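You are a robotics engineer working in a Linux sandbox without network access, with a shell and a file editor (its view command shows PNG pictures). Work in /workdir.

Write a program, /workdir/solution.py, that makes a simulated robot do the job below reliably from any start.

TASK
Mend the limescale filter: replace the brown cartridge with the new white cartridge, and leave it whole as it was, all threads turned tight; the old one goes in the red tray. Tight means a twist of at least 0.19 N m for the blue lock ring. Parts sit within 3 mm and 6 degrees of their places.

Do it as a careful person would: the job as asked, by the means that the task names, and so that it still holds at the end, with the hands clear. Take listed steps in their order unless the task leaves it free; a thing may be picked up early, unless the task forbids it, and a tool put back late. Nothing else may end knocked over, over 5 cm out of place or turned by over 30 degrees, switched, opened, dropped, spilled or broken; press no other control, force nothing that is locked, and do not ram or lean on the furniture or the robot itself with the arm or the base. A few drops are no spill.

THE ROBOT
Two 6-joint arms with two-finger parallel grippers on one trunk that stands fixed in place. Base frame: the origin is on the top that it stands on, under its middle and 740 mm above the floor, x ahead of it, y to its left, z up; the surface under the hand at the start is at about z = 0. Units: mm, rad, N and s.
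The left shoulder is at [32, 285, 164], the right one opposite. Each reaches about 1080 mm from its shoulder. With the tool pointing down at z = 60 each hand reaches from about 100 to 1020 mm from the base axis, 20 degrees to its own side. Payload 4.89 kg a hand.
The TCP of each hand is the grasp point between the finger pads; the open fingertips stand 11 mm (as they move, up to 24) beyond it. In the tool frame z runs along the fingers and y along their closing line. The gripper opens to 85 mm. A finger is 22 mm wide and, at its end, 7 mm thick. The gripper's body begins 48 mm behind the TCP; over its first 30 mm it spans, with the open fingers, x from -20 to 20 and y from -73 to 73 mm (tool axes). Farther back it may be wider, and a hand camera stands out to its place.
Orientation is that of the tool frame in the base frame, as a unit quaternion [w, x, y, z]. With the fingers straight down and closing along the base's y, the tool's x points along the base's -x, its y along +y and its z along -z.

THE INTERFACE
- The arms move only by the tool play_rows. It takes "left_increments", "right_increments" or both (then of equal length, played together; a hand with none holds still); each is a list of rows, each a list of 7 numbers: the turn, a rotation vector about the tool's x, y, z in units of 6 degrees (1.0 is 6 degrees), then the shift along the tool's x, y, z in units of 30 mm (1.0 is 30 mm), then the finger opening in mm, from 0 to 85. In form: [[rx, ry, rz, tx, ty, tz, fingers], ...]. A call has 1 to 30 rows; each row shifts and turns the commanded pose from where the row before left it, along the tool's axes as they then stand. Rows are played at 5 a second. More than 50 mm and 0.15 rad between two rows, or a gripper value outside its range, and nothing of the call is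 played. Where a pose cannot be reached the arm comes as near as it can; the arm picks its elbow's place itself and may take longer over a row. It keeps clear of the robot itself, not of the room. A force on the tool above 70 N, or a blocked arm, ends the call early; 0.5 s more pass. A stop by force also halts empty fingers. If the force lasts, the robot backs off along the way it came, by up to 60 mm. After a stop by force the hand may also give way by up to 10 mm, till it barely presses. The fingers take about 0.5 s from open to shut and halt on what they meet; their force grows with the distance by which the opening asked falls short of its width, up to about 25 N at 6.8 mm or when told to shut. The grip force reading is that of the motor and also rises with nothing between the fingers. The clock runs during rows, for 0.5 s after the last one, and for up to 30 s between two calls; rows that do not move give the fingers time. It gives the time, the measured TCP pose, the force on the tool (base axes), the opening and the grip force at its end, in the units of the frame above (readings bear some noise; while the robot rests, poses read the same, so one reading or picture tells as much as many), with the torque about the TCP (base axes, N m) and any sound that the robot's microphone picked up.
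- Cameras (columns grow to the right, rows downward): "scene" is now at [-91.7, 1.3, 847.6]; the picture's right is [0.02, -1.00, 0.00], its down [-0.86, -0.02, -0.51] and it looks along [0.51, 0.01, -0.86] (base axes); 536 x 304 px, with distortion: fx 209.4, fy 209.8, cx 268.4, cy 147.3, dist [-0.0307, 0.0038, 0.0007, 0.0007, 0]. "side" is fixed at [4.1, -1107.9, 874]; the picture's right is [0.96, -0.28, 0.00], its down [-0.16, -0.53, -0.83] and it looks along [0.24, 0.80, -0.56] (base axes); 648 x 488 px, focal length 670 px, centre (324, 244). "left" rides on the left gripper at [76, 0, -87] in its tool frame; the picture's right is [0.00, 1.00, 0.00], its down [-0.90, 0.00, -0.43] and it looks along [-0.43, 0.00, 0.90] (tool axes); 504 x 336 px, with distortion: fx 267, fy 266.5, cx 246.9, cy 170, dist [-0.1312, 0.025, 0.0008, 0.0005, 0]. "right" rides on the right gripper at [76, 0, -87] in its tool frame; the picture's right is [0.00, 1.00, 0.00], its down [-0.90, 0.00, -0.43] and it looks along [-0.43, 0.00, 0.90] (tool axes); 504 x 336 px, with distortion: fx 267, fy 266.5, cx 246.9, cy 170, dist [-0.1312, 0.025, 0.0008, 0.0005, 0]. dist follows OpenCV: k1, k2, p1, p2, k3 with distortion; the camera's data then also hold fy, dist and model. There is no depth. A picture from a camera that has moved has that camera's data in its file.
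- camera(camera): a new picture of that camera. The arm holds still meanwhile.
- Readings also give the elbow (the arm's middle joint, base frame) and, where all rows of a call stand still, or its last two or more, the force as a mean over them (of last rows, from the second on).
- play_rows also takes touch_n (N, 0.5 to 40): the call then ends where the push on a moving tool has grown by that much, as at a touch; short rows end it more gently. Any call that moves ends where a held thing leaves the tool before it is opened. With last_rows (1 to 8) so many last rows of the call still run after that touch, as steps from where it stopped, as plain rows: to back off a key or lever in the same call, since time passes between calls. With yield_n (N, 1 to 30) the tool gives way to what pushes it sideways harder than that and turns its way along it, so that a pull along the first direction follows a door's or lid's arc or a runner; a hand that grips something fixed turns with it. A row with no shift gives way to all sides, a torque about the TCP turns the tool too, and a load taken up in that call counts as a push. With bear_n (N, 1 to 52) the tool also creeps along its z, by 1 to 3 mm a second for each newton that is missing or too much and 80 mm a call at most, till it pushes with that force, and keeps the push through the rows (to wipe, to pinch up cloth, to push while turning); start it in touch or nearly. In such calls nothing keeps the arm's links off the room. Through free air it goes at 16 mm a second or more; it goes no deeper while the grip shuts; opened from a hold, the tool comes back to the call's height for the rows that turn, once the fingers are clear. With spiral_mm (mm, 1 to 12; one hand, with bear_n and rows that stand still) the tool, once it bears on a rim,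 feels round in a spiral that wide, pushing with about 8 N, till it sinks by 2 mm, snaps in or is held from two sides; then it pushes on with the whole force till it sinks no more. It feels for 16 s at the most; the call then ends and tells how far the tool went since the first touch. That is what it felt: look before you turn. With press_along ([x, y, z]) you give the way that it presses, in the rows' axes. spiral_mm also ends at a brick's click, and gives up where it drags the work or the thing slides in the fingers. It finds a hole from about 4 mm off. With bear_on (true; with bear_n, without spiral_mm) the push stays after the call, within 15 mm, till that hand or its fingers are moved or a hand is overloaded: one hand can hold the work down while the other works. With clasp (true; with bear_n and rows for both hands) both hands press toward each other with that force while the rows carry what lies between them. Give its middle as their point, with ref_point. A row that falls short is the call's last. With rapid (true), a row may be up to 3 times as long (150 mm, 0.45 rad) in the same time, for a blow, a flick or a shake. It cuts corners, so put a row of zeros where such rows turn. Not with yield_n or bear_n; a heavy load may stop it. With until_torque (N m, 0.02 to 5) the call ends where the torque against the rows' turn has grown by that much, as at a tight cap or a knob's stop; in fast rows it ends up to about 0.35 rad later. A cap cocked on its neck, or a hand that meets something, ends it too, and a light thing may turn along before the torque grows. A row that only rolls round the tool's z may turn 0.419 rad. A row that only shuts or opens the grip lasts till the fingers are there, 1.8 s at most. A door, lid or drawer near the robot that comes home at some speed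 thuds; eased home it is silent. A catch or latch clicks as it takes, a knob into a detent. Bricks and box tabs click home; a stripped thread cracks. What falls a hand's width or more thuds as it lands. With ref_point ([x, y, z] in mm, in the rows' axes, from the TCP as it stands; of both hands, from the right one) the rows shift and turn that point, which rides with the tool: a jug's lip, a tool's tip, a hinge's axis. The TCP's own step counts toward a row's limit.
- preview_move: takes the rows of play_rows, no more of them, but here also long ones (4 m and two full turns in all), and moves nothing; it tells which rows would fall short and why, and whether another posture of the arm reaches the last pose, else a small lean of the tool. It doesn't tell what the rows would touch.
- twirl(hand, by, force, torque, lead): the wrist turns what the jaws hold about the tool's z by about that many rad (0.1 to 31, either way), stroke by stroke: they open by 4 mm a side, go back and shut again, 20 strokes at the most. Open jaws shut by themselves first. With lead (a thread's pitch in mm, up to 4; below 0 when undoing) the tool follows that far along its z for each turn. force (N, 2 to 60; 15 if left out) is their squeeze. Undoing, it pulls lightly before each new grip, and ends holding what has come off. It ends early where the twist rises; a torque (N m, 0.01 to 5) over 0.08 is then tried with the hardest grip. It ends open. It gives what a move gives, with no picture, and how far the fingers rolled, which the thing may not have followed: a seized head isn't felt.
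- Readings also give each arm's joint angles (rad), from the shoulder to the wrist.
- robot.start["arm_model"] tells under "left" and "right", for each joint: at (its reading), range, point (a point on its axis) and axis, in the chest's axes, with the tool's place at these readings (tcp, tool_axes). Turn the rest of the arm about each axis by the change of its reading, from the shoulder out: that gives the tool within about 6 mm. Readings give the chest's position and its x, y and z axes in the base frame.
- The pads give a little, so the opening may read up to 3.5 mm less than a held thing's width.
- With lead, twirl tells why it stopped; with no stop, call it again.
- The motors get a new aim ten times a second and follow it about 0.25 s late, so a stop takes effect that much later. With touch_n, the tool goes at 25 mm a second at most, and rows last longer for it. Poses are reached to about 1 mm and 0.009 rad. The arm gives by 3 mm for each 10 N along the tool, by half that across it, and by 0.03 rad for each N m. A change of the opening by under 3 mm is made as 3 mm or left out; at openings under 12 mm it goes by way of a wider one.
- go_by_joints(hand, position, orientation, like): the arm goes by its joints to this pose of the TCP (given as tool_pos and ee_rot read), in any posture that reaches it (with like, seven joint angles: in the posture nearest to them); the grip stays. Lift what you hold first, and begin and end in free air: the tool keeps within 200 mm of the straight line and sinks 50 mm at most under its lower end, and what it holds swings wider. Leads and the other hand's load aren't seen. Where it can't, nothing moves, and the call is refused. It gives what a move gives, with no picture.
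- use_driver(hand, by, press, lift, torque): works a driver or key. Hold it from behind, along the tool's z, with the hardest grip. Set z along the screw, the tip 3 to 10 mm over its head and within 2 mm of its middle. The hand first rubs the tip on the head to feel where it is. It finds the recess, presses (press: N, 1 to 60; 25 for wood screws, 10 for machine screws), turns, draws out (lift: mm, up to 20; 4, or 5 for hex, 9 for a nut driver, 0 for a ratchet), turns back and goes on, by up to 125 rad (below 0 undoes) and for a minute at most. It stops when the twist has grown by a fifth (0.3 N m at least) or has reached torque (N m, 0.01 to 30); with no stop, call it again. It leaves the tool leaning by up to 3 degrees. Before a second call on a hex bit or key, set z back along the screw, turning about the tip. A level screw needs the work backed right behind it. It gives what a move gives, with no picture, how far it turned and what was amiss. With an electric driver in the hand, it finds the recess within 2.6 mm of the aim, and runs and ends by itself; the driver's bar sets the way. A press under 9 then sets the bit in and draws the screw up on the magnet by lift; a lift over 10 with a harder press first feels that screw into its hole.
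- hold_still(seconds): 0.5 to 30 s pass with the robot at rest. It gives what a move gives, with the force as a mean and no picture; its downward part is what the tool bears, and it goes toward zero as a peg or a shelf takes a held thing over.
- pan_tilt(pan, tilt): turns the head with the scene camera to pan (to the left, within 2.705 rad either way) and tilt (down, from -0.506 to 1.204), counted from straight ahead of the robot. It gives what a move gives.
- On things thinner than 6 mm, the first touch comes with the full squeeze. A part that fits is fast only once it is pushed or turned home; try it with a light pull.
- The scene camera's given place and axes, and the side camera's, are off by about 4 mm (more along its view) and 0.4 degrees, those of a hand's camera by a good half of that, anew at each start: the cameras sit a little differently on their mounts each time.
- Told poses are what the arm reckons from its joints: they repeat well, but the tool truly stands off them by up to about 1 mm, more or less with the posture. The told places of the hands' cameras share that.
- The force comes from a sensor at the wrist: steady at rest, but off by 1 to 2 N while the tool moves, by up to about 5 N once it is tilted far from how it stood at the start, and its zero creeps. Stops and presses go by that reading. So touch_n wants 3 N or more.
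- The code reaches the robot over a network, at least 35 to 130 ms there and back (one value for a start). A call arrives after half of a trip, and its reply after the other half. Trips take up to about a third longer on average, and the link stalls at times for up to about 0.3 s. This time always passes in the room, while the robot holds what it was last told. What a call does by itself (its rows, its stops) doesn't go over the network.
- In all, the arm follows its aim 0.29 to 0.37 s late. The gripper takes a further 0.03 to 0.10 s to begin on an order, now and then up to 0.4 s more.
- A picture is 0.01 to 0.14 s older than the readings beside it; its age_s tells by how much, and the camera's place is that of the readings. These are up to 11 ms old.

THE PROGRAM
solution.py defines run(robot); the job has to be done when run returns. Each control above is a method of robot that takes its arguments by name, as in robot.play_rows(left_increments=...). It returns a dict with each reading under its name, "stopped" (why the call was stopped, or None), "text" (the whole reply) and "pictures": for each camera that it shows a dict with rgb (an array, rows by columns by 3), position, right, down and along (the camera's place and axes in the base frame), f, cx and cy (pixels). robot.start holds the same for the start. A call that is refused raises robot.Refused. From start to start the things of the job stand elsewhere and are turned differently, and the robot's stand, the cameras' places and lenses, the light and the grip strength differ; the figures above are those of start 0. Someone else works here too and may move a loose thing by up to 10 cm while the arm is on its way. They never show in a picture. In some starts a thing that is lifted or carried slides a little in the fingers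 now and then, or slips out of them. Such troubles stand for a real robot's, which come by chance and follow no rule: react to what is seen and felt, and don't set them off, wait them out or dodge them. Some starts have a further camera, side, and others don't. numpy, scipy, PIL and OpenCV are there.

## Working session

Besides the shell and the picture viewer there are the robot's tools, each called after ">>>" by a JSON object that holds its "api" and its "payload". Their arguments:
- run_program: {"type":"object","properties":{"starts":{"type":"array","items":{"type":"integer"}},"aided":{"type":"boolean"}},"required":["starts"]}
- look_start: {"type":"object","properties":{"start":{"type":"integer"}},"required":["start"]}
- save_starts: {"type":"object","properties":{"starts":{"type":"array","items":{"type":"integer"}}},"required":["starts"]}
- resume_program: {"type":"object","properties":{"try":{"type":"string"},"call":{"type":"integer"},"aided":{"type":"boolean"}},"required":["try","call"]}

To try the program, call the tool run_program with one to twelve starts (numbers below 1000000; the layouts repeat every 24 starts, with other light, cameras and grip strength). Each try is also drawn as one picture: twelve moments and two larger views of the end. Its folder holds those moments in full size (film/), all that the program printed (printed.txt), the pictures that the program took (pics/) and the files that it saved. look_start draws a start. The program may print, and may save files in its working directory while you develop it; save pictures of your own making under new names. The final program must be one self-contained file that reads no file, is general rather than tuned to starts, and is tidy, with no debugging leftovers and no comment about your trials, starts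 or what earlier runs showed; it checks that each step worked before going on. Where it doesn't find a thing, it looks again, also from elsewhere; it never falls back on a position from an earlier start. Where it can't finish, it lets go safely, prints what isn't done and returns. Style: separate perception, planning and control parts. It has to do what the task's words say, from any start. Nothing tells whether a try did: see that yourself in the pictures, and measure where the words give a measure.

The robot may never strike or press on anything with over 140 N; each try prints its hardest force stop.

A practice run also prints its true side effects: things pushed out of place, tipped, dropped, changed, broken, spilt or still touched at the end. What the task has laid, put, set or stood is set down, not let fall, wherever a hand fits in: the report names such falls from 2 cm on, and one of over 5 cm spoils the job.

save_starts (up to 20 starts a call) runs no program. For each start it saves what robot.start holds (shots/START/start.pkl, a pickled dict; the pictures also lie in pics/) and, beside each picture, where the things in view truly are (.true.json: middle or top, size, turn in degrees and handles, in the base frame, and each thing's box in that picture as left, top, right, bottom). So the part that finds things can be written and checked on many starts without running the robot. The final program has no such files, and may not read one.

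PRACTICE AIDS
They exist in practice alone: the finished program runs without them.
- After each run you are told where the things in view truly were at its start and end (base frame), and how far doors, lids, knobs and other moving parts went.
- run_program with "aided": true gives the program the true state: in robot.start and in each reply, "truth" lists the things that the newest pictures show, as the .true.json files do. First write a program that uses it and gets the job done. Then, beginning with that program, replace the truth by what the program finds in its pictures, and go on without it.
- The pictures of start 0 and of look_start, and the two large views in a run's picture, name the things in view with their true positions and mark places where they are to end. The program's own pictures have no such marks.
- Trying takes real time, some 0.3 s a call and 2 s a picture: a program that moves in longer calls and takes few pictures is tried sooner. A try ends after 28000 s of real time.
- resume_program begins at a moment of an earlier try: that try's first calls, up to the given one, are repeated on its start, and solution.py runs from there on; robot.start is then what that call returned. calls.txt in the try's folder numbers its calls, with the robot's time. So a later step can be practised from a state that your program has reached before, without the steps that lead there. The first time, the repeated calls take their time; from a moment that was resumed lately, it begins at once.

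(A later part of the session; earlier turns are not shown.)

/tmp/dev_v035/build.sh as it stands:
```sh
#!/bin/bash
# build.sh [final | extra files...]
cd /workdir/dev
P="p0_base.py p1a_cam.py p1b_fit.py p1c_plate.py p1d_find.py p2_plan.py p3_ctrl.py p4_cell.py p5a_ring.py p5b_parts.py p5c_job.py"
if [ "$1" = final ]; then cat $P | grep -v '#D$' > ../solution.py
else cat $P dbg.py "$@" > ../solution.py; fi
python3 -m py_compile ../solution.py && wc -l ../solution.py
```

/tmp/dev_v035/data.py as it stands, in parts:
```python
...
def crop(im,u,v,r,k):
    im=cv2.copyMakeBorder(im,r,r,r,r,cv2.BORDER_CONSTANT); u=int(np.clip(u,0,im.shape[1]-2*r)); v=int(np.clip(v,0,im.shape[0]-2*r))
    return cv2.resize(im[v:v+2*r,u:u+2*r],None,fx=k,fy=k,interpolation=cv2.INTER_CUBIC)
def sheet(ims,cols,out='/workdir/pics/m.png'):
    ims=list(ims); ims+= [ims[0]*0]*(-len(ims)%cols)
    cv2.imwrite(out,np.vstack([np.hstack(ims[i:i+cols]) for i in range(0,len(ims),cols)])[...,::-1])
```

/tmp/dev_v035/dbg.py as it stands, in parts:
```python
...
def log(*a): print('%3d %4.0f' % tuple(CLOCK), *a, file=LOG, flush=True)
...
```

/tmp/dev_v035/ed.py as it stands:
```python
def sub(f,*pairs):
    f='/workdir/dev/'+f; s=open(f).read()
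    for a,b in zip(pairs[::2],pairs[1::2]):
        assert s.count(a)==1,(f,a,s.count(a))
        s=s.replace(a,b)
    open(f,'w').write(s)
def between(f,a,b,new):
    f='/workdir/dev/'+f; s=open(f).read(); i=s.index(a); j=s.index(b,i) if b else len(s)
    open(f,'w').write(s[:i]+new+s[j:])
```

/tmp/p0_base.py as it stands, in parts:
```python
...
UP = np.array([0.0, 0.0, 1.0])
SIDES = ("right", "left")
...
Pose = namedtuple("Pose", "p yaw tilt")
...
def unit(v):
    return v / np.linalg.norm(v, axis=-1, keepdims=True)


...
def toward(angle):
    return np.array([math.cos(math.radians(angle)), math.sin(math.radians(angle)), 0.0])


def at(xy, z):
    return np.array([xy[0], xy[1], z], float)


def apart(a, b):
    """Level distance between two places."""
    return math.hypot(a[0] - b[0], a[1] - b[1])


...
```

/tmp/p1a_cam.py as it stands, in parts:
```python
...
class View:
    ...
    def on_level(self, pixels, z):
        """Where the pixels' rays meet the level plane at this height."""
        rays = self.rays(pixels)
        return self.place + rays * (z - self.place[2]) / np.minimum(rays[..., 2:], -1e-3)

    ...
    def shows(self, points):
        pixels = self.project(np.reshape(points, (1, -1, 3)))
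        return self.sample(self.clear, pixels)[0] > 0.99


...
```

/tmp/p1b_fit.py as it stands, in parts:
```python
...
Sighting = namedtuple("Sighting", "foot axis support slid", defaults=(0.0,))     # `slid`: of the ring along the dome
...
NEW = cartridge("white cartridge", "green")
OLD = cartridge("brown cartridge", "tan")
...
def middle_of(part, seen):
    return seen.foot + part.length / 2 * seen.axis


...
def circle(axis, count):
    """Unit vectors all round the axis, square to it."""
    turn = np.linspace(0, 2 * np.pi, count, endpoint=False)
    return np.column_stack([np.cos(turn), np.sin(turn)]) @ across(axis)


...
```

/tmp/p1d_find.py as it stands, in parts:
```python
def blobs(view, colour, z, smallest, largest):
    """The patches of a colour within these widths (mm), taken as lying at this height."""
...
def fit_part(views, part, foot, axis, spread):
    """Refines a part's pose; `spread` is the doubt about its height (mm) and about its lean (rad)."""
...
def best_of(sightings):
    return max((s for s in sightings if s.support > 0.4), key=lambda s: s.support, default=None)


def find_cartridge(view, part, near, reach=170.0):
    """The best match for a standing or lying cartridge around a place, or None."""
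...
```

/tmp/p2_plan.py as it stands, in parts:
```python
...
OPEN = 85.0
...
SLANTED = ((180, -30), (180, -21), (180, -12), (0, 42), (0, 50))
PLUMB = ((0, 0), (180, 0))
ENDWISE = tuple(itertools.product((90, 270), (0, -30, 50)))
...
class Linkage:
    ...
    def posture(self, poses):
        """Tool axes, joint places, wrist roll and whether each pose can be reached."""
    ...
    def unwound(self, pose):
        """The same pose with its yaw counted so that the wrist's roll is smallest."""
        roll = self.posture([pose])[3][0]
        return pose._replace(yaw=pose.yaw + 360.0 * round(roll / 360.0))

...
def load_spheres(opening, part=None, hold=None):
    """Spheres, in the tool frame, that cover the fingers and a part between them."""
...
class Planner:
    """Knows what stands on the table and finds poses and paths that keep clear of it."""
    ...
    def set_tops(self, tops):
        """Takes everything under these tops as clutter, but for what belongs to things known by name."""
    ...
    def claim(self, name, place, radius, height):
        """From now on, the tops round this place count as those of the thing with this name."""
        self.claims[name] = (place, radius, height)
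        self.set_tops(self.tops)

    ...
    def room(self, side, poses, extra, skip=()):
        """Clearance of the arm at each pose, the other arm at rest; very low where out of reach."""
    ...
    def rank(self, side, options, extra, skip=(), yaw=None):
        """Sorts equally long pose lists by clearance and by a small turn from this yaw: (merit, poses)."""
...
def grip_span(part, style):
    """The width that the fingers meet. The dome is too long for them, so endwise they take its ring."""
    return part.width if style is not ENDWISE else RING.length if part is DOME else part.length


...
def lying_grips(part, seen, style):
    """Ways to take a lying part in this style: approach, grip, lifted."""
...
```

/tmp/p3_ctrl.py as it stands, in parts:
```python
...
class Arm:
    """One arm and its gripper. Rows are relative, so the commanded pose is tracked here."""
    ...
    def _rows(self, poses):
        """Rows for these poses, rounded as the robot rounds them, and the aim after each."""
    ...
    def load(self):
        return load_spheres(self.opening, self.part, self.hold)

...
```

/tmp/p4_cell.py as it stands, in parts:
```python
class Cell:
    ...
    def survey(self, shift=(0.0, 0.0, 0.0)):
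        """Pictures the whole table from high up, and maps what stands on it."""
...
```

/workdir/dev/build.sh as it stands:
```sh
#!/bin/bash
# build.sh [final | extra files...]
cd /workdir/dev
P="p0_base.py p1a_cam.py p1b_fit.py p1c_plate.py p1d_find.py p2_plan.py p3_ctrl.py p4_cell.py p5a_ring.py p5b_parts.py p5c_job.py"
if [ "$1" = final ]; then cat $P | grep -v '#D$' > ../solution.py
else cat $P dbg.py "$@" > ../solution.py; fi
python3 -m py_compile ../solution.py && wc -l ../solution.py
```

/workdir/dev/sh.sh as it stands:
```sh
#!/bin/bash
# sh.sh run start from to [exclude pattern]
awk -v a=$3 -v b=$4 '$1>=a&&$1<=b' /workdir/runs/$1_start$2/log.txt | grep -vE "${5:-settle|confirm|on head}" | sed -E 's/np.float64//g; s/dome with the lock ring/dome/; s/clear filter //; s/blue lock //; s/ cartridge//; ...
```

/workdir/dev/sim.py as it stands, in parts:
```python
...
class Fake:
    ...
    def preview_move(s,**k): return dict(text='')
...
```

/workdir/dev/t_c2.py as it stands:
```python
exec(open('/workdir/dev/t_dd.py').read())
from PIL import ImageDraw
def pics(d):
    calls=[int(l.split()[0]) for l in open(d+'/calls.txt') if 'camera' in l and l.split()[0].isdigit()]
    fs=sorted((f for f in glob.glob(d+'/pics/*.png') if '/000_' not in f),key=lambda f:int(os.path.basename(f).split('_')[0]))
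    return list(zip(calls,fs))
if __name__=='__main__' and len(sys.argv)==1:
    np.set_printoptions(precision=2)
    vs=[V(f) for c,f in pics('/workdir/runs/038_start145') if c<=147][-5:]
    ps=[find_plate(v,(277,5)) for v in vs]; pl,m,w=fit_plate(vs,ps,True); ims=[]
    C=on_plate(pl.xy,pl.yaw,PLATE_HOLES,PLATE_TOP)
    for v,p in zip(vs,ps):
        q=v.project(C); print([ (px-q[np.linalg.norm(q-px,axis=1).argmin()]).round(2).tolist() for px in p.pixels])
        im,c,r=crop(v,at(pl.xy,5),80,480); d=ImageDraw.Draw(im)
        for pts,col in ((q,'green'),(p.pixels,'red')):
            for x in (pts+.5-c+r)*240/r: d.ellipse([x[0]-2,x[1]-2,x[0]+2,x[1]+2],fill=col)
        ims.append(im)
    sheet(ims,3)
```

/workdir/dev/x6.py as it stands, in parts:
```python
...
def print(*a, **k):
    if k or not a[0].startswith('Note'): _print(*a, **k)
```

```bash
cd /workdir; X='settle|confirm|on head|truth|candidate|head err'; for s in 162 163 166; do echo "#### $s"; c=$(grep OUTCOME runs/039_start$s/log.txt | tail -1 | awk '{print $1}'); dev/sh.sh 039 $s $((c-8)) 2000 "$X" | head -22; done
```

```text
#### 162
419 found white [110 24 12. ] [-2.2 -9.8 0.2] sup 0.70 slid 0 err [-0.1 0.8 -1.4]
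419 OUTCOME white [102, -13, 14] 90
429 found white [111 23 15] [-2.4 -9.7 -0.5] sup 0.80 slid 0 err [-0.1 -0.1 -0.6]
439 found white [110 24 15] [-2.4 -9.7 -0.5] sup 0.78 slid 0 err [-0.4 0.4 -0.7]
445 found white [110 24 14] [-2.4 -9.7 -0.4] sup 0.80 slid 0 err [-0.3 0.3 -0.8]
451 found white [111. 24 15. ] [-2.4 -9.7 -0.4] sup 0.80 slid 0 err [-0.1 0.4 -0.6]
457 found white [111 24 15] [-2.4 -9.7 -0.5] sup 0.81 slid 0 err [ 0. 0.4 -0.5]
467 found white [111 24 15] [-2.4 -9.7 -0.4] sup 0.78 slid 0 err [-0. 0.4 -0.6]
473 found white [111. 24 15. ] [-2.4 -9.7 -0.4] sup 0.79 slid 0 err [ 0.1 0.5 -0.5]
479 found white [111 24 15] [-2.4 -9.7 -0.6] sup 0.82 slid 0 err [-0.1 0.4 -0.4]
485 found white [111 24 15] [-2.4 -9.7 -0.5] sup 0.80 slid 0 err [ 0.1 0.2 -0.5]
493 found white [111 24 15] [-2.4 -9.7 -0.4] sup 0.82 slid 0 err [ 0.1 0.5 -0.5]
499 found white [110 24 15] [-2.4 -9.7 -0.5] sup 0.84 slid 0 err [-0.4 0.5 -0.5]
507 found white [110 24 15. ] [-2.4 -9.7 -0.5] sup 0.80 slid 0 err [-0.2 0.6 -0.9]
517 found white [111. 24 15] [-2.4 -9.7 -0.5] sup 0.83 slid 0 err [-0.1 0.5 -0.8]
525 found white [111 24 15] [-2.4 -9.7 -0.5] sup 0.82 slid 0 err [-0. 0.5 -0.4]
613 found white [111. 24 15] [-2.4 -9.7 -0.5] sup 0.82 slid 0 err [-0.3 0.4 -0.4]
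623 found white [110 24 15] [-2.4 -9.7 -0.5] sup 0.79 slid 0 err [-0.2 0.3 -0.5]
629 found white [111 24 15] [-2.4 -9.7 -0.4] sup 0.82 slid 0 err [ 0. 0.2 -0.3]
639 found white [111 24 15] [-2.4 -9.7 -0.5] sup 0.78 slid 0 err [-0. 0.5 -0.5]
647 found white [110 24 15] [-2.4 -9.7 -0.4] sup 0.81 slid 0 err [-0.2 0.3 -0.6]
657 found white [111. 24 15] [-2.4 -9.7 -0.5] sup 0.80 slid 0 err [-0.3 0.4 -0.5]
#### 163
376 found white [334 -24 13] [9.7 2.3 0.2] sup 0.54 slid 0 err [ -0.3 -1.7 -11]
376 OUTCOME white [372, -14, 26] 77
386 found white [337 -22 12. ] [9.6 2.8 0.6] sup 0.41 slid 0 err [ 2.2 1.9 -11]
496 found white [335 -24 14] [9.7 2.3 0.2] sup 0.51 slid 0 err [ 0.8 -1.4 -11. ]
507 found white [336 -23 12] [9.6 2.7 0.5] sup 0.50 slid 0 err [ 1. 1. -11]
513 found white [337 -23. 12] [9.6 2.8 0.6] sup 0.42 slid 0 err [ 2.3 1.7 -11]
519 found white [340 -21 15] [9.6 2.6 0.7] sup 0.48 slid 0 err [ 5. 2.1 -7.9]
529 found white [337 -23 12] [9.6 2.8 0.7] sup 0.46 slid 0 err [ 2.2 1.2 -11]
537 found white [340 -21 15] [9.6 2.6 0.8] sup 0.47 slid 0 err [ 5. 2.2 -7.9]
545 found white [337 -23 11] [9.6 2.6 0.7] sup 0.48 slid 0 err [ 2.4 0.3 -11]
560 found white [336 -23 13] [9.7 2.6 0.4] sup 0.55 slid 0 err [ 1.3 0.7 -10]
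566 found white [337 -23. 12] [9.6 2.8 0.6] sup 0.47 slid 0 err [ 1.9 1.6 -11]
572 found white [337 -23. 12] [9.6 2.8 0.7] sup 0.46 slid 0 err [ 2.2 1.5 -11]
581 found white [336 -23 13] [9.6 2.7 0.4] sup 0.47 slid 0 err [ 1. 0.8 -11]
587 found white [337 -23 12] [9.6 2.8 0.6] sup 0.44 slid 0 err [ 2.2 1.5 -11]
596 found white [336 -22 13] [9.6 2.7 0.5] sup 0.48 slid 0 err [ 1. 1.5 -11]
699 found white [337 -23 12] [9.6 2.8 0.7] sup 0.50 slid 0 err [ 2.3 1.6 -11]
712 found white [336 -23 12] [9.6 2.7 0.5] sup 0.46 slid 0 err [ 1. 0.7 -11]
722 found white [337 -23. 12] [9.6 2.8 0.6] sup 0.43 slid 0 err [ 2. 1.6 -11]
728 found white [337 -23 12] [9.6 2.8 0.7] sup 0.46 slid 0 err [ 2. 1.3 -11]
737 found white [336 -23 13. ] [9.6 2.7 0.5] sup 0.50 slid 0 err [ 1.1 0.9 -11]
745 found white [337 -23. 12] [9.6 2.8 0.6] sup 0.44 slid 0 err [ 2.1 1.7 -11]
#### 166
491 found white [253 60 15] [ 8.6 -5.1 0.7] sup 0.55 slid 0 err [ 2.5 -1.7 -4.9]
491 OUTCOME white [283, 43, 23] 74
496 saw white err [ 0.3 -0.1 0.3] support 0.79
502 gripped white right w 27 yaw -31 [-11 40 -78. 0. ] F [-0.1 -0.2 0.2] off [0.3 0.1 0.2]
504 in hand white [-11 40 -78. 0. ] -> [-12 40 -75 0. ] true centre [ 0.4 0.5 12]
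504 spot [454. 20. 0.]
509 in hand white [-11 40 -78. 0. ] -> [-12 40 -75 0. ] true centre [ 0.1 -0.3 12. ]
511 set down white True dz 2.4 [ 1.1 -0.9 0.6]
517 saw white err [-0. 0.4 0.8] support 0.87
521 gripped white right w 27 yaw 60 [13 57 76 0. ] F [ 0.4 -0.9 0.4] off [-0.5 0.4 0. ]
523 in hand white [13 57 76 0. ] -> [14 57 76 0. ] true centre [-15 0.2 18]
523 spot [474 105 0. ]
524 preview refuses right Pose(p=([462, 112, 97]), yaw=(150), tilt=76)
525 preview refuses right Pose(p=([462, 112, 97]), yaw=(150), tilt=76)
526 preview refuses right Pose(p=([462, 112, 97]), yaw=(150), tilt=76)
526 no way right Pose(p=([462, 112, 97]), yaw=(150), tilt=76)
526 spot [524 142. 0. ]
527 preview refuses right Pose(p=([512, 148, 97]), yaw=(150), tilt=76)
528 preview refuses right Pose(p=([512, 148, 97]), yaw=(150), tilt=76)
529 preview refuses right Pose(p=([512, 148, 97]), yaw=(150), tilt=76)
529 no way right Pose(p=([512, 148, 97]), yaw=(150), tilt=76)
529 spot [500 152. 0. ]
```

```bash
cd /workdir; cat > /tmp/tt.py <<'E'
import sys; sys.argv.append('x')
exec(open('/workdir/dev/t_c2.py').read())
ims=[]
for n,a,b,k in ((162,415,430,4),(163,372,387,4),(158,975,986,2)):
    P=[(c,f) for c,f in pics('/workdir/runs/039_start%d'%n) if a<=c<=b][:k]; print(n,[c for c,f in P])
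    ims+=[Image.open(f).convert('RGB').resize((378,252)) for c,f in P]
sheet(ims,4)
E
python3 /tmp/tt.py; dev/sh.sh 039 166 529 600 | grep -v "preview ref" ; dev/sh.sh 039 163 745 900 | grep -v found| head -20; cat dev/p3_ctrl.py
```

```text
162 [419, 424, 429]
163 [376, 381, 386]
158 [975, 980]
529 no way right Pose(p=([512, 148, 97]), yaw=(150), tilt=76)
529 spot [500 152. 0. ]
532 no way right Pose(p=([488, 158, 97]), yaw=(150), tilt=76)
532 spot [539 168. 0. ]
535 no way right Pose(p=([527, 174, 97]), yaw=(150), tilt=76)
535 spot [508 181. 0. ]
538 no way right Pose(p=([496, 187, 97]), yaw=(150), tilt=76)
538 spot [554 194. 0. ]
541 no way right Pose(p=([542, 200, 97]), yaw=(150), tilt=76)
541 TROUBLE there is no free place for the white
541 spot [430. 0. 0.]
543 truth white [430, -1.0, 78] yaw 141 tilt 2
546 in hand white [13 57 76 0. ] -> [13 57 76 0. ] true centre [-15 0.4 18]
547 truth white [429, -1.0, 63] yaw 141 tilt 2
548 truth white [429, -1.0, 38] yaw 141 tilt 2
548 set down white True dz 0.4 [-1.8 2.2 -0.9]
549 truth white [429, 0.0, 38] yaw 141 tilt 0
806 saw white err [ 1.9 1.4 -2.7] support 0.50
810 gripped white left w 26 yaw 15 [-11 39 -83 0. ] F [-1.4 0.9 1. ] off [0.6 0. 0.1]
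811 truth white [372, -13, 101] yaw 92 tilt 77
812 in hand white [-11 39 -83 0. ] -> [ -9.6 41 -78 0. ] true centre [ 2.1 -0.1 9.4]
812 spot [330. 130. 0.]
814 truth white [328, 129, 57] yaw 98 tilt 84
817 in hand white [-11 39 -83 0. ] -> [ -9.5 41 -78 0. ] true centre [ 2.4 -0.3 9.4]
818 truth white [328, 129, 41] yaw 98 tilt 84
819 truth white [327, 129, 18] yaw 99 tilt 84
819 set down white True dz 1.5 [-1.5 1.1 1.1]
820 truth white [327, 126, 14] yaw 106 tilt 90
821 TROUBLE the white could not be picked up


# ======================================================================================
# Control
# ======================================================================================

class Arm:
    """One arm and its gripper. Rows are relative, so the commanded pose is tracked here."""

    def __init__(self, robot, side):
        self.robot, self.side = robot, side
        self.pose = Pose(np.zeros(3), 0.0, 0.0)
        self.opening = OPEN
        self.part = self.hold = None
        self.span = 0.0                 # the width of what the fingers were last shut on
        self._read(robot.start)
        self.adopt_reading()

    def _read(self, reply):
        prefix = self.side + "_"
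        w, x, y, z = reply[prefix + "ee_rot"]
        self.reply = reply
        self.place = np.array(reply[prefix + "tool_pos"], float)
        self.axes = Rotation.from_quat([x, y, z, w]).as_matrix()
        self.force = np.array(reply.get(prefix + "mean force", reply[prefix + "force"]), float)
        self.torque = np.array(reply[prefix + "wrist_torque"], float)
        self.width = reply[prefix + "opening"]

    def measured(self):
        yaw = self.pose.yaw + wrap(bearing(self.axes[:, 1]) - 90.0 - self.pose.yaw)
        return Pose(self.place, yaw, math.degrees(math.atan2(self.axes[2, 0], -self.axes[2, 2])))

    def adopt_reading(self):
        """Takes the measured pose as the commanded one."""
        self.pose = self.measured()
        self._aim = (self.place, self.axes)

    def _rows(self, poses):
        """Rows for these poses, rounded as the robot rounds them, and the aim after each."""
        (place, axes), rows, aims = self._aim, [], []
        for pose in poses:
            turn = Rotation.from_matrix(axes.T @ tool_axes(pose.yaw, pose.tilt)).as_rotvec().round(4)
            shift = (axes.T @ (pose.p - place)).round(1)
            rows.append([float(v) for v in (*np.degrees(turn) / 6.0, *shift / 30.0, self.opening)])
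            place, axes = place + axes @ shift, axes @ Rotation.from_rotvec(turn).as_matrix()
            aims.append((place, axes))
        return rows, aims

    def _stop_on(self, path):
        """After an early end, the command lies on the path where the tool got to."""
        here = self.measured()
        fine = [q for a, b in zip(path, path[1:]) for q in [a] + between(a, b, 0.2, 0.2)]
        misses = [pose_span(q, here._replace(yaw=q.yaw + wrap(here.yaw - q.yaw))) for q in fine]
        self.pose = fine[int(np.argmin(misses))]
        self._aim = (self.pose.p, tool_axes(self.pose.yaw, self.pose.tilt))
        if min(misses) > 8.0:
            self.adopt_reading()

    def follow(self, poses, **options):
        """Plays the poses, one row each. False if a call ended early."""
        for first in range(0, len(poses), 30):
            stretch = poses[first:first + 30]
            rows, aims = self._rows(stretch)
            self._read(self.robot.play_rows(**{self.side + "_increments": rows}, **options))
            ended_early = self.reply["stopped"] or "out of reach" in self.reply["text"]
            if ended_early:
                self._stop_on([self.pose] + stretch)
                log('   stop', self.side, self.reply["stopped"] or [l for l in self.reply["text"].split('\n') if 'reach' in l], self.place, self.force) if not options or 'left the' in str(self.reply["stopped"]) else None  #D
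            else:
                self.pose, self._aim = stretch[-1], aims[-1]
            self._check_hold()
            if ended_early:
                return False
        return True

    def settle(self):
        """In free air, makes up for what the tool stands off its commanded place. False if that is stopped."""
        if np.linalg.norm(self.place - self.pose.p) < 0.6:
            return True
        self.wait()
        log('      settle', self.place - self.pose.p) if np.linalg.norm(self.place - self.pose.p) > 1.5 else None  #D
        self._aim = (self.place, self._aim[1])
        return self.follow([self.pose])

    def _check_hold(self):
        if self.part is not None and self.width < self.span - 5.0:
            part, self.part = self.part, None
            raise Slipped(part)

    def can_follow(self, poses):
        """Asks the robot, without moving, whether the arm gets through these poses."""
        keep = np.unique(np.linspace(0, len(poses) - 1, min(30, len(poses))).round().astype(int))
        rows, _ = self._rows([poses[i] for i in keep])
        try:
            return "fall short" not in self.robot.preview_move(**{self.side + "_increments": rows})["text"]
        except self.robot.Refused:
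            return True

    def move(self, pose, shift=ROW_SHIFT, turn=ROW_TURN, **options):
        return self.follow(between(self.pose, pose, shift, turn), **options)

    def set_fingers(self, opening):
        self.opening = float(opening)
        self.follow([self.pose])

    def grip(self, width):
        """Shuts the fingers; True if they meet something of this width."""
        self.span = width
        self.set_fingers(width - 9.0)
        return abs(self.width - width + 1.0) < 3.5

    def release(self):
        self.part = None
        self.set_fingers(min(OPEN, 1.8 * self.span))

    def load(self):
        return load_spheres(self.opening, self.part, self.hold)

    def feel(self, pose, step, force=4.0):
        """Goes to the pose in short rows; False if a touch stopped it on the way."""
        return self.move(pose, shift=step, turn=2.0, touch_n=force)

    def work_down(self):
        """Bears down lightly, and feels round in a small spiral till the held part sinks."""
        self._read(self.robot.play_rows(**{self.side + "_increments": [[0.0] * 6 + [self.opening]]}, bear_n=8.0,
                                        spiral_mm=4.0, press_along=[float(v) for v in -self.axes[2]]))
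        self.adopt_reading()
        self._check_hold()

    def twist(self, xy, readings=0):
        """The torque on the tool about the upright axis through this place, averaged with further readings."""
        twists = []
        for count in range(readings + 1):
            if count:
                self.wait()
            twists.append(self.torque[2] + np.cross(self.place - at(xy, 0), self.force)[2] / 1000.0)
        return float(np.mean(twists))

    def wait(self, seconds=0.5):
        self._read(self.robot.hold_still(seconds=seconds))

    def picture(self):
        return self.robot.camera(camera=self.side)["pictures"][self.side]
```

View /tmp/m.png

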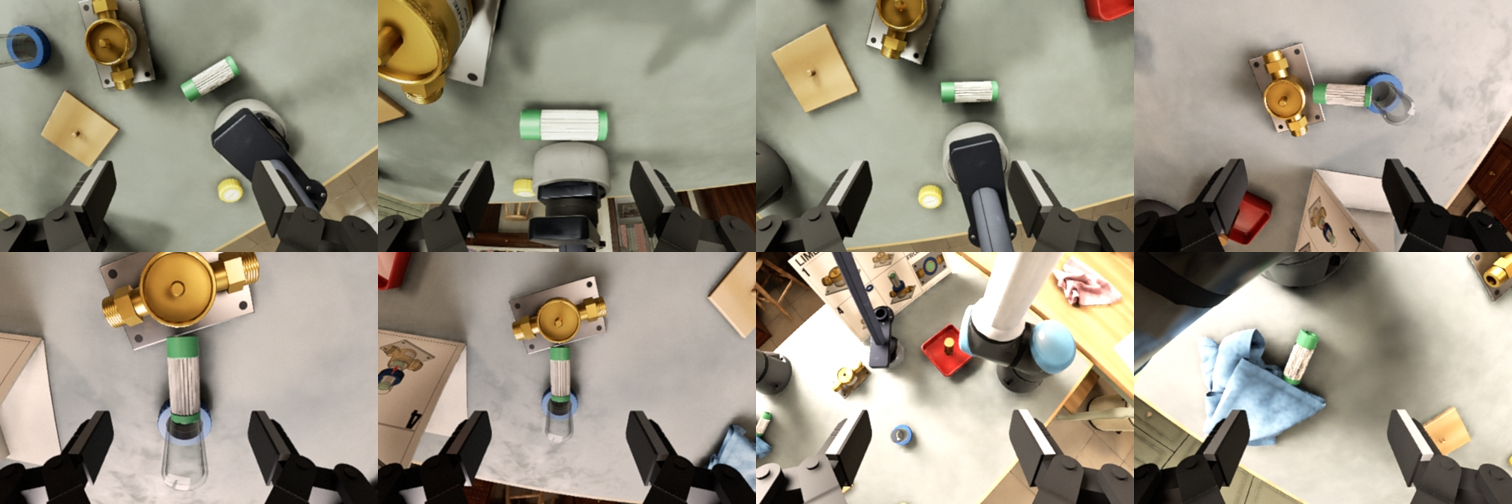

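```bash
cd /workdir; cat > dev/t_cc.py <<'E'
# data set: pictures of loose cartridges with truth
import sys; sys.argv.append('x')
exec(open('/workdir/dev/t_c2.py').read())
def loose(pattern):
    for d in sorted(glob.glob('/workdir/runs/'+pattern)):
        ev=[]
        for l in open(d+'/log.txt'):
            m=re.match(r'\s*(\d+)\s+\d+\s+truth (white|brown) cartridge (\[.*\]) yaw (\S+) tilt (\S+)',l)
            if m: ev.append((int(m[1]),m[2],np.array(eval(m[3])),float(m[5])))
            if 'gripped ' in l: ev.append((int(l.split()[0]),'held',True))
            if 'SLIPPED' in l or 'set down ' in l or 'lower ' in l: ev.append((int(l.split()[0])+3,'held',False))
        for c,f in pics(d):
            T={'held':(False,)}
            for e in ev:
                if e[0]<=c: T[e[1]]=e[2:]
            if 'scene' in f or T['held'][0]: continue
            for k in ('white','brown'):
                if k in T and T[k][0][2]<70: yield d[-3:],c,f,k,T[k][0],T[k][1]
if not os.path.exists('/tmp/CC.pkl'):
    D=[]; seen=set()
    for n,c,f,k,p,t in loose('039_start*'):
        j=json.load(open(f[:-3]+'json'))
        key=(n,k,tuple(np.round(p/3)),tuple(np.round(np.array(j['position'])/15)))
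        if key in seen or j['position'][2]>430: continue
        v=V(f)
        if v.shows(p+45*circle(UP,8)).all() and apart(v.on_level(np.array([v.centre]),0)[0],p)<130: seen.add(key); D.append((n,c,f,k,p,t))
    pickle.dump(D,open('/tmp/CC.pkl','wb'))
D=pickle.load(open('/tmp/CC.pkl','rb'))
def job(x):
    n,c,f,k,p,t=x; part=NEW if k=='white' else OLD; s=find_cartridge(V(f),part,p)
    return (np.nan,)*4 if s is None else (apart(middle_of(part,s),p),middle_of(part,s)[2]-p[2],np.degrees(np.arccos(s.axis[2]))-t,s.support)
if __name__=='__main__':
    from multiprocessing import Pool; import time; t0=time.time()
    with Pool(2) as pl: R=np.array(pl.map(job,D))
    print(len(D),'none',np.isnan(R[:,0]).sum(),'time %.0f'%(time.time()-t0),'p90',np.nanpercentile(np.abs(R),90,axis=0).round(1).tolist(),'sup',np.nanmean(R[:,3]).round(3))
    ims=[]
    for x,r in zip(D,R):
        if not (r[0]<4 and abs(r[1])<6 and abs(r[2])<8):
            print(x[0],x[1],x[3],x[4],x[5],r.round(1).tolist()); ims.append(crop(V(x[2]),x[4],65,150)[0])
    if ims: sheet(ims[:40],10)
E
OMP_NUM_THREADS=1 python3 dev/t_cc.py
```

```text
216 none 3 time 22 p90 [4.4, 4.7, 3.0, 0.9] sup 0.773
148 718 white [ 481. -316.   14.] 90.0 [nan, nan, nan, nan]
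157 647 white [144.  58.  16.] 94.0 [2.4, -0.2, -8.3, 0.4]
158 486 brown [320. 176.  14.] 90.0 [4.2, 1.9, 0.8, 0.5]
159 350 brown [ 293. -247.   42.] 0.0 [4.5, -3.4, 0.0, 0.7]
160 367 white [173. 177.  38.] 0.0 [5.4, 2.6, 0.2, 0.9]
160 372 white [173. 177.  38.] 0.0 [4.9, 2.4, 0.1, 0.8]
160 375 white [173. 177.  38.] 0.0 [5.7, 6.4, 0.1, 0.9]
160 380 white [173. 177.  38.] 0.0 [5.5, 4.7, 0.2, 1.0]
160 420 white [196. 136.  38.] 0.0 [5.8, 4.4, 0.2, 1.0]
160 423 white [196. 136.  38.] 0.0 [5.4, 6.1, 0.1, 0.8]
160 438 white [196. 136.  38.] 0.0 [4.1, 3.3, 0.2, 0.9]
161 336 white [294. -14.  14.] 90.0 [4.6, 4.6, -1.9, 0.8]
161 386 white [322.  19.  38.] 0.0 [4.9, 6.0, 0.0, 0.8]
162 424 white [101. -12.  14.] 90.0 [nan, nan, nan, nan]
163 314 brown [ 235. -306.   42.] 0.0 [4.2, -3.5, 0.0, 0.7]
163 338 white [337.  39.  38.] 0.0 [4.8, 3.1, 0.2, 0.8]
163 341 white [337.  39.  38.] 0.0 [4.5, 3.7, 0.1, 0.7]
163 346 white [337.  39.  38.] 0.0 [4.7, 1.9, 0.2, 0.9]
163 365 white [372. -14.  26.] 77.0 [3.9, -11.3, 9.1, 0.5]
163 368 white [372. -14.  26.] 77.0 [4.9, -11.8, 9.0, 0.5]
163 371 white [372. -14.  26.] 77.0 [3.3, -12.1, 9.5, 0.5]
163 376 white [372. -14.  26.] 77.0 [5.5, -11.4, 11.6, 0.6]
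163 381 white [372. -14.  26.] 77.0 [nan, nan, nan, nan]
163 386 white [372. -14.  26.] 77.0 [4.3, -11.6, 9.4, 0.4]
163 394 white [372. -14.  26.] 77.0 [4.4, -11.3, 9.4, 0.4]
163 399 white [372. -14.  26.] 77.0 [7.1, -12.9, 8.7, 0.6]
163 493 white [372. -14.  26.] 77.0 [4.4, -11.0, 10.6, 0.6]
163 496 white [372. -14.  26.] 77.0 [4.8, -11.0, 11.9, 0.5]
163 507 white [372. -14.  26.] 77.0 [4.3, -11.3, 10.2, 0.5]
166 478 white [283.  43.  23.] 74.0 [8.0, -7.2, 15.4, 0.5]
166 483 white [283.  43.  23.] 74.0 [5.2, -5.3, 12.4, 0.6]
166 491 white [283.  43.  23.] 74.0 [1.4, -4.9, 12.4, 0.5]
167 783 white [361.  33.  38.] 0.0 [5.0, 5.1, 0.1, 1.0]
167 788 white [361.  33.  38.] 0.0 [4.6, 3.9, 0.1, 0.9]
```

View /tmp/m.png

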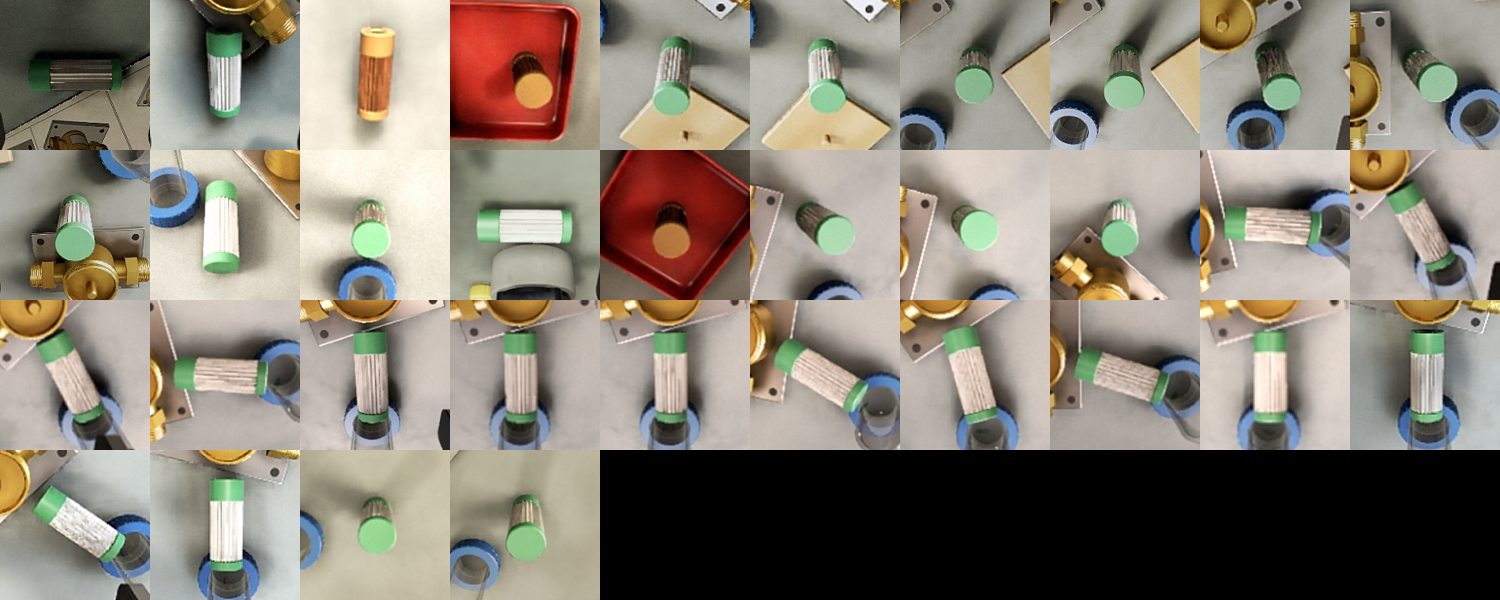

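```bash
cd /workdir/dev; python3 - <<'E'
from ed import *
between('p1d_find.py','def find_cartridge(','def find_standing_dome','''def find_cartridge(view, part, near, reach=170.0):
    """The best match for a cartridge around a place, standing, lying or propped on something, or None."""
    def fits(guesses):
        return [fit_part([view], part, *guess) for guess in guesses if apart(guess[0], near) < reach]

    colour, lying = part.bands[0].colour, []
    standing = [(top.place - part.length * UP, UP, (4.0, 0.005)) for top in blobs(view, colour, part.length + 4, 20, 45)]
    for a, b in itertools.permutations(blobs(view, colour, part.width * 0.6, 14, 70), 2):
        if 50 < apart(a.place, b.place) < 90:
            axis = unit(b.place - a.place)
            middle = at((a.place + b.place) / 2 - 2.2 * axis, part.width / 2)
            lying.append((middle - axis * part.length / 2, axis, (2.0, 0.04)))
    found = fits(standing + lying)
    if all(seen.support < 0.65 for seen in found):
        found += fits((foot + 10.0 * unit(view.place - foot), unit(axis + slope * UP), (12.0, 0.3))
                      for foot, axis, _ in lying for slope in (-0.3, 0.3))
    return best_of(found)


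''')
E
cd ..; OMP_NUM_THREADS=1 python3 dev/t_cc.py | grep -v '\] 0.0 \['; grep -n "find_cartridge\|fit_part" dev/sim.py
```

```text
216 none 0 time 26 p90 [4.0, 4.1, 3.0, 0.9] sup 0.792
148 407 brown [ 318. -319.   18.] 89.0 [3.2, -9.4, -3.7, 0.6]
148 506 brown [ 318. -319.   18.] 89.0 [1.2, -8.2, -0.5, 0.6]
158 483 brown [320. 176.  14.] 90.0 [0.9, -6.0, 1.9, 0.6]
158 486 brown [320. 176.  14.] 90.0 [1.4, 5.9, 13.0, 0.6]
158 664 brown [320. 176.  14.] 90.0 [4.4, 15.1, -28.5, 0.6]
161 336 white [294. -14.  14.] 90.0 [4.6, 4.6, -1.9, 0.8]
163 365 white [372. -14.  26.] 77.0 [4.9, 1.8, 4.7, 0.7]
163 371 white [372. -14.  26.] 77.0 [4.0, -0.6, 0.8, 0.7]
163 376 white [372. -14.  26.] 77.0 [3.7, -0.8, -8.0, 0.8]
163 493 white [372. -14.  26.] 77.0 [4.1, -2.9, 4.3, 0.7]
163 496 white [372. -14.  26.] 77.0 [4.2, 0.5, 5.7, 0.7]
163 507 white [372. -14.  26.] 77.0 [5.3, 6.5, 6.3, 0.7]
166 292 brown [ 221. -180.   18.] 90.0 [0.9, 2.3, -16.3, 0.7]
167 336 brown [ 322. -117.   14.] 90.0 [3.7, -2.3, -10.6, 0.7]
144:find_cartridge=f_part
```

```bash
cd /workdir/dev; python3 - <<'E'
from ed import *
between('p1d_find.py','    found = fits(standing + lying)','def find_standing_dome','''    seen = best_of(fits(standing + lying))
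    if seen and seen.support > 0.65:
        return seen
    propped = best_of(fits((foot + 10.0 * unit(view.place - foot), unit(axis + slope * UP), (12.0, 0.3))
                           for foot, axis, _ in lying for slope in (-0.3, 0.3)))
    return propped if propped and propped.support > 0.15 + (seen.support if seen else 0.4) else seen


''')
E
cd ..; OMP_NUM_THREADS=1 python3 dev/t_cc.py | grep -v '\] 0.0 \['; sed -n 1,400p dev/sim.py | cut -c1-170 | sed -n 1,60p; ls runs/039_start158
```

```text
216 none 0 time 26 p90 [4.0, 3.8, 2.6, 0.9] sup 0.787
158 486 brown [320. 176.  14.] 90.0 [4.2, 1.9, 0.8, 0.5]
161 336 white [294. -14.  14.] 90.0 [4.6, 4.6, -1.9, 0.8]
163 365 white [372. -14.  26.] 77.0 [4.9, 1.8, 4.7, 0.7]
163 371 white [372. -14.  26.] 77.0 [4.0, -0.6, 0.8, 0.7]
163 376 white [372. -14.  26.] 77.0 [3.7, -0.8, -8.0, 0.8]
163 493 white [372. -14.  26.] 77.0 [4.4, -11.0, 10.6, 0.6]
163 496 white [372. -14.  26.] 77.0 [4.2, 0.5, 5.7, 0.7]
163 507 white [372. -14.  26.] 77.0 [5.3, 6.5, 6.3, 0.7]
"""Kinematic stand-in for the robot: exercises planning and job logic on random layouts."""
import sys,pickle,glob,json,time,traceback
P="p0_base p1a_cam p1b_fit p1c_plate p1d_find p2_plan p3_ctrl p4_cell p5a_ring p5b_parts p5c_job".split()
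src=''.join(open('/workdir/dev/%s.py'%f).read() for f in P)
src='\n'.join(l for l in src.split('\n') if not l.endswith('#D'))
open('/tmp/simsrc.py','w').write(src); exec(compile(src,'/tmp/simsrc.py','exec'))
np.set_printoptions(precision=0,suppress=True,linewidth=200)
M=np.array([[0,1,0],[-.902,0,-.431],[-.431,0,.902]])
DOME_DROOP=.15
import os; FAR=os.environ.get('FAR')
TOPS={}
for f in sorted(glob.glob('/workdir/runs/*/survey.pkl')):
    TOPS[int(f.split('start')[1].split('/')[0])%24]=pickle.load(open(f,'rb'))[-1]
def truth(k):
    T={}
    for f in glob.glob('/workdir/shots/%d/pics/*.true.json'%k):
        j=json.load(open(f))
        for t in (j if isinstance(j,list) else j.get('things',[])): T[t['name']]=t
    return T
class Fake:
    class Refused(Exception): pass
    def __init__(s,seed,p_slip,p_move,verbose):
        s.r=r=np.random.default_rng(seed); s.verbose=verbose; s.k=k=r.choice([k for k in TOPS if k!=14]); T=truth(k)
        s.start=pickle.load(open('/workdir/shots/%d/start.pkl'%k,'rb')); tops=TOPS[k]
        for n,rad in (('limescale filter head',90),('white cartridge',55)):
            tops=tops[np.linalg.norm(tops[:,:2]-T[n]['centre'][:2],axis=1)>rad]
        s.tops=tops[~((tops[:,2]<60)&(tops[:,1]<-60)&(tops[:,0]<470)&(tops[:,1]>-400))]
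        s.solid=cKDTree(s.tops[:,:2]); s.parts={}; s.head=s.tray=None
        s.head=s.spot((110,460),(-130,110),80); s.yaw=r.uniform(-180,180)
        s.tray=s.spot((200,400),(-320,-130),85,far=165)
        xy=s.spot((100,400),(100,320),25,far=115)
        s.parts={OLD:(at(s.head,SEAT_Z),UP),DOME:(at(s.head,SEAT_Z),UP),NEW:s.lying(NEW,xy) if r.random()<.4 else (at(xy,8),UP)}
        s.ring=0.; s.arm={}; s.t=0; s.calls=0; s.p_slip,s.p_move=p_slip,p_move; s.events=[]; s.moves=1; s.slips=2
        for side in SIDES:
            w,x,y,z=s.start[side+'_ee_rot']
            s.arm[side]=dict(p=np.array(s.start[side+'_tool_pos'],float),A=Rotation.from_quat([x,y,z,w]).as_matrix(),w=85.,held=None)
        L=T['limescale filter leaflet']; c=np.array(L['centre'])*(1,1,0); u,v=toward(L['yaw']),toward(L['yaw']+90); s.leaf_gap=(999,)
        s.leaf=cKDTree([c+a*u+(v0+(62-v0)*h/265)*v+h*UP for a in np.arange(-210,211,7) for h in np.linspace(0,265,40) for v0 in (-95,96)])
        s.links={side:Linkage(s.start,side) for side in SIDES}
        s.desc='L%d head %s %.0f tray %s new %s %s'%(k,s.head,s.yaw,s.tray,xy,'up' if s.parts[NEW][1][2]>.9 else 'lying %.0f'%bearing(s.parts[NEW][1]))
    def free(s,xy,rad,far,but=None):
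        others=[(s.head,far-0)]*(s.head is not None and but!='head')+[(s.tray,rad+80)]*(s.tray is not None and but!='tray')+[(f+a*p.length/2,rad+45) for p,(f,a) in s.part
        return s.solid.query(xy[:2])[0]>rad+10 and all(apart(xy,o)>d for o,d in others) and apart(xy,(0,0))>rad+55 and min(apart(xy,(60,420)),apart(xy,(60,-420)))>rad+110
    def spot(s,xs,ys,rad,far=0):
        for _ in range(2000):
            xy=np.array([s.r.uniform(*xs),s.r.uniform(*ys)])
            if s.free(xy,rad,far): return xy
        raise RuntimeError('no layout')
    def near(s,xy,lo,hi,rad,far,but):
        for i in range(3000):
            q=np.array(xy[:2])+toward(s.r.uniform(0,360))[:2]*s.r.uniform(lo,hi+i//10)
            if s.free(q,rad,far,but): return q
    def lying(s,part,xy):
        a=toward(s.r.uniform(-180,180))
        if part is DOME: a=unit(a-DOME_DROOP*UP); return at(xy,28.8)-unit(a*(1,1,0))*33-9.6*a,a
        return at(xy,part.width/2)-a*part.length/2,a
    def say(s,*a):
        s.events.append(' '.join(map(str,a)))
        if s.verbose: print('      *',s.calls,*a)
    def reply(s,stopped=None,text=''):
calls.txt
film
film.png
log.txt
pics
printed.txt
solution.py
survey.pkl
```

```bash
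cd /workdir; cat > dev/t_cov.py <<'E'
exec(open('/workdir/dev/t_rank0.py').read())
from multiprocessing import Pool
start=pickle.load(open('/workdir/shots/14/start.pkl','rb')); pl=Planner(start)
EXTRA=eval(sys.argv[1]) if len(sys.argv)>1 else ()
if len(sys.argv)>2: ENDWISE=eval(sys.argv[2])
def can(x,y,yaw,part=NEW):
    a=toward(yaw); s=Sighting(np.array([x,y,14.])-38*a,a,1.)
    for style in (SLANTED,PLUMB+EXTRA,ENDWISE):
        span=grip_span(part,style); f=np.vstack([load_spheres(min(OPEN, span + 18.0)), load_spheres(span - 6.0)])
        if any(pl.rank(side,lying_grips(part,s,style),f) for side in SIDES): return True
    return False
def row(x):
    out=''
    for y in range(0,-661,-30):
        if apart((x,y),(0,0))<62 or apart((x,y),pl.links['right'].base)<85: out+=' #'
        else: n=sum(not can(x,y,yaw) for yaw in range(10,360,45)); out+=' %s'%(n or '.')
    return '%4d'%x+out
if __name__=='__main__':
    print(pl.links['right'].base)
    with Pool(2) as p: print('\n'.join(p.map(row,range(420,-121,-30))))
E
export OMP_NUM_THREADS=1; python3 dev/t_cov.py; python3 dev/t_cov.py "((0,-30),(180,30),(180,55),(0,25),(0,62))" "tuple(itertools.product((90,270),(0,-30,25,50,65)))"
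```

```text
[  60. -420.  164.]
 420 . . . . . . . . . . . . . . . . . . . . . . .
 390 . . . . . . . . . . . . . . . . . . . . . . .
 360 . . . . . . . . . . . . . . . . . . . . . . .
 330 . . . . . . . . . . . . . . . . . . . . . . .
 300 . . . . . . . . . . . . . . . . . . . . . . .
 270 . . . . . . . . . . . . . . . . . . . . . . .
 240 . . . . . . . . . . . . . . . . . . . . . . .
 210 . . . . . . . . . . . . . . 1 1 . . 1 . . . .
 180 . . . . . . . . . . . . 2 3 3 2 2 1 1 . . . .
 150 . . . . . . . . . . 1 2 6 7 7 6 3 2 1 . 1 1 .
 120 1 1 . . . . . . . . 2 3 # # # # # 6 2 1 1 1 .
  90 3 3 2 1 . . . . . . 2 6 # # # # # 7 4 2 2 1 1
  60 # 6 4 2 . . . . . . 6 7 # # # # # 7 3 2 2 2 2
  30 # # 6 4 . . . . . . 3 7 # # # # # 7 4 2 2 2 2
   0 # # # 5 . . . . . . 3 7 # # # # # 7 3 2 2 2 .
 -30 # # 7 5 . . . . . . . 5 7 8 8 8 8 7 5 2 2 2 .
 -60 # 8 7 6 . . . . . . . 4 8 8 8 8 7 7 5 4 4 4 .
 -90 8 8 8 5 2 2 2 2 3 4 6 7 8 8 8 8 8 8 8 8 5 5 5
-120 8 8 8 7 6 6 6 7 7 7 7 7 8 8 8 8 8 8 8 8 7 7 7
[  60. -420.  164.]
 420 . . . . . . . . . . . . . . . . . . . . . . .
 390 . . . . . . . . . . . . . . . . . . . . . . .
 360 . . . . . . . . . . . . . . . . . . . . . . .
 330 . . . . . . . . . . . . . . . . . . . . . . .
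 300 . . . . . . . . . . . . . . . . . . . . . . .
 270 . . . . . . . . . . . . . . . . . . . . . . .
 240 . . . . . . . . . . . . . . . . . . . . . . .
 210 . . . . . . . . . . . . . . . . . . . . . . .
 180 . . . . . . . . . . . . . . . . . . . . . . .
 150 . . . . . . . . . . . . 2 7 7 6 2 . . . . . .
 120 . . . . . . . . . . . 2 # # # # # 2 . . . . .
  90 2 . . . . . . . . . . 6 # # # # # 7 2 . . . .
  60 # 6 3 . . . . . . . 2 7 # # # # # 7 1 . . . .
  30 # # 6 . . . . . . . 1 7 # # # # # 7 3 . . . .
   0 # # # 1 . . . . . . 1 7 # # # # # 7 2 . . . .
 -30 # # 7 1 . . . . . . . 4 7 8 8 8 8 6 4 . . . .
 -60 # 8 7 2 . . . . . . . 4 8 8 8 8 7 7 4 2 1 3 .
 -90 8 8 8 4 . . . . 1 2 6 7 8 8 8 8 8 8 8 8 4 4 4
-120 8 8 8 7 6 5 5 6 6 6 7 7 8 8 8 8 8 8 8 8 7 7 7
```

```bash
cd /workdir; cat > /tmp/t158.py <<'E'
exec(open('/workdir/dev/t_rank0.py').read())
start=pickle.load(open('/workdir/shots/14/start.pkl','rb')); pl=Planner(start)
tops=pickle.load(open('/workdir/runs/039_start158/survey.pkl','rb'))[-1]
n=tops[np.linalg.norm(tops[:,:2]-(231,-421),axis=1)<110]; print(n[n[:,2]>=35].tolist().__len__(), np.round(n[n[:,2]>=38]).astype(int).tolist())
pl.set_tops(tops); pl.claim('w',np.array([231,-421,0.]),55,130)
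for yaw in (-24,156,20,40,66):
  a=toward(yaw); s=Sighting(np.array([231,-421,14.])-38*a,a,1.); part=NEW
  print(yaw)
  for style in (SLANTED,PLUMB+((0,-30),(180,30),(180,55),(0,25),(0,62)),ENDWISE):
    span=grip_span(part,style); f=np.vstack([load_spheres(min(OPEN, span + 18.0)), load_spheres(span - 6.0)])
    print('  ',[[(int(pl.room(side,[pl.links[side].unwound(p) for p in w],f,('low clutter',)).min()),int(pl.room(side,[pl.links[side].unwound(p) for p in w],f,('low clutter','tall clutter')).min())) for w in lying_grips(part,s,style)] for side in SIDES[1:]])
E
python3 /tmp/t158.py; dev/sh.sh 039 158 975 1090 settle | grep -v truth
```

```text
54 [[147, -371, 49], [203, -483, 49], [217, -511, 49], [217, -497, 49], [217, -483, 49], [231, -511, 49], [231, -497, 49], [231, -483, 49], [245, -525, 49], [245, -511, 49], [245, -497, 49], [245, -483, 49], [259, -525, 49], [259, -511, 49], [259, -497, 49], [259, -483, 49], [259, -469, 49], [273, -511, 49], [273, -497, 49], [273, -483, 49], [273, -469, 49], [287, -511, 49], [287, -483, 49], [287, -469, 63], [287, -455, 49], [287, -441, 49], [301, -483, 49], [301, -469, 49], [301, -455, 49], [301, -441, 49], [315, -483, 49], [315, -469, 49], [315, -441, 49], [329, -469, 49], [329, -455, 49], [329, -441, 49]]
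-24
   [[(-999, -999), (-999, -999), (-999, -999), (-999, -999), (-999, -999)]]
   [[(-4, -4), (1, 5), (-42, -42), (-42, -42), (-77, -77), (-999, -999), (-999, -999)]]
   [[(-16, -16), (-999, -999), (1, 22), (-8, 11), (0, 22), (-999, -999)]]
156
   [[(-49, -49), (-41, -41), (-35, -35), (-61, -61), (-77, -77)]]
   [[(1, 5), (-4, -4), (-999, -999), (-999, -999), (-999, -999), (-34, -34), (-85, -85)]]
   [[(-8, 11), (0, 22), (-999, -999), (-16, -16), (-999, -999), (1, 22)]]
20
   [[(-9, 46), (-6, 48), (-4, 46), (-12, 40), (-17, 35)]]
   [[(-25, -25), (-3, 10), (-85, -85), (-83, -83), (-999, -999), (-4, 21), (-14, 17)]]
   [[(-999, -999), (-999, -999), (-999, -999), (-1, -1), (0, 0), (-999, -999)]]
40
   [[(-5, 46), (-6, 48), (-6, 46), (-3, 40), (0, 35)]]
   [[(-27, -27), (-4, 8), (-999, -999), (-999, -999), (-999, -999), (-6, 20), (-4, 17)]]
   [[(-3, -3), (-999, -999), (-25, -25), (-3, -3), (-18, -18), (-999, -999)]]
66
   [[(19, 39), (12, 34), (6, 29), (24, 40), (25, 35)]]
   [[(-16, -16), (-3, 13), (-999, -999), (-999, -999), (-999, -999), (2, 24), (17, 17)]]
   [[(-2, 5), (-999, -999), (-64, -64), (-5, -5), (-38, -38), (-999, -999)]]
975 candidate white [ 211 -392 45. ]
985 confirm white [ 196 -404 15] [ 196 -404 11]
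985 found white [ 196 -404 11] [ 9.1 -4.1 0.1] sup 0.50 slid 0 err [-0.1 0.4 -2.1]
985 OUTCOME white [231, -421, 14] 90
986 preview refuses left Pose(p=([-279, 759, 400. ]), yaw=135, tilt=0.0)
1083 TROUBLE no hand gets at the lying white
```

```bash
cd /workdir/dev; cat > x7.py <<'E'

def run(robot):
    arm = Arm(robot, 'right'); pl = Planner(robot.start) if 'arm_model' in robot.start else None
    arm.opening = 19.0
    print(arm.pose, robot.start['right_joint angles'], pl is not None)
    for yaw, tilt in ((150, 76), (150, 68), (150, 60), (120, 76), (90, 76), (60, 76), (0, 76), (-30, 76), (-60, 76)):
        goal = Pose(np.array([462., 112, 97]), yaw, tilt)
        poses = between(arm.pose, goal)
        rows, _ = arm._rows(poses[:30])
        t = robot.preview_move(right_increments=rows)['text']
        if pl:
            _, ax, j, roll, ok = pl.links['right'].posture(poses)
            print(yaw, tilt, len(poses), ok.all(), roll[-3:].round(), np.sum(ax[:, :, 2] * j['inward'], 1)[-3:].round(2).tolist())
        print('   ', t[:330].replace('\n', ' | '))
E
./build.sh x7.py
```

```text
2312 ../solution.py
```

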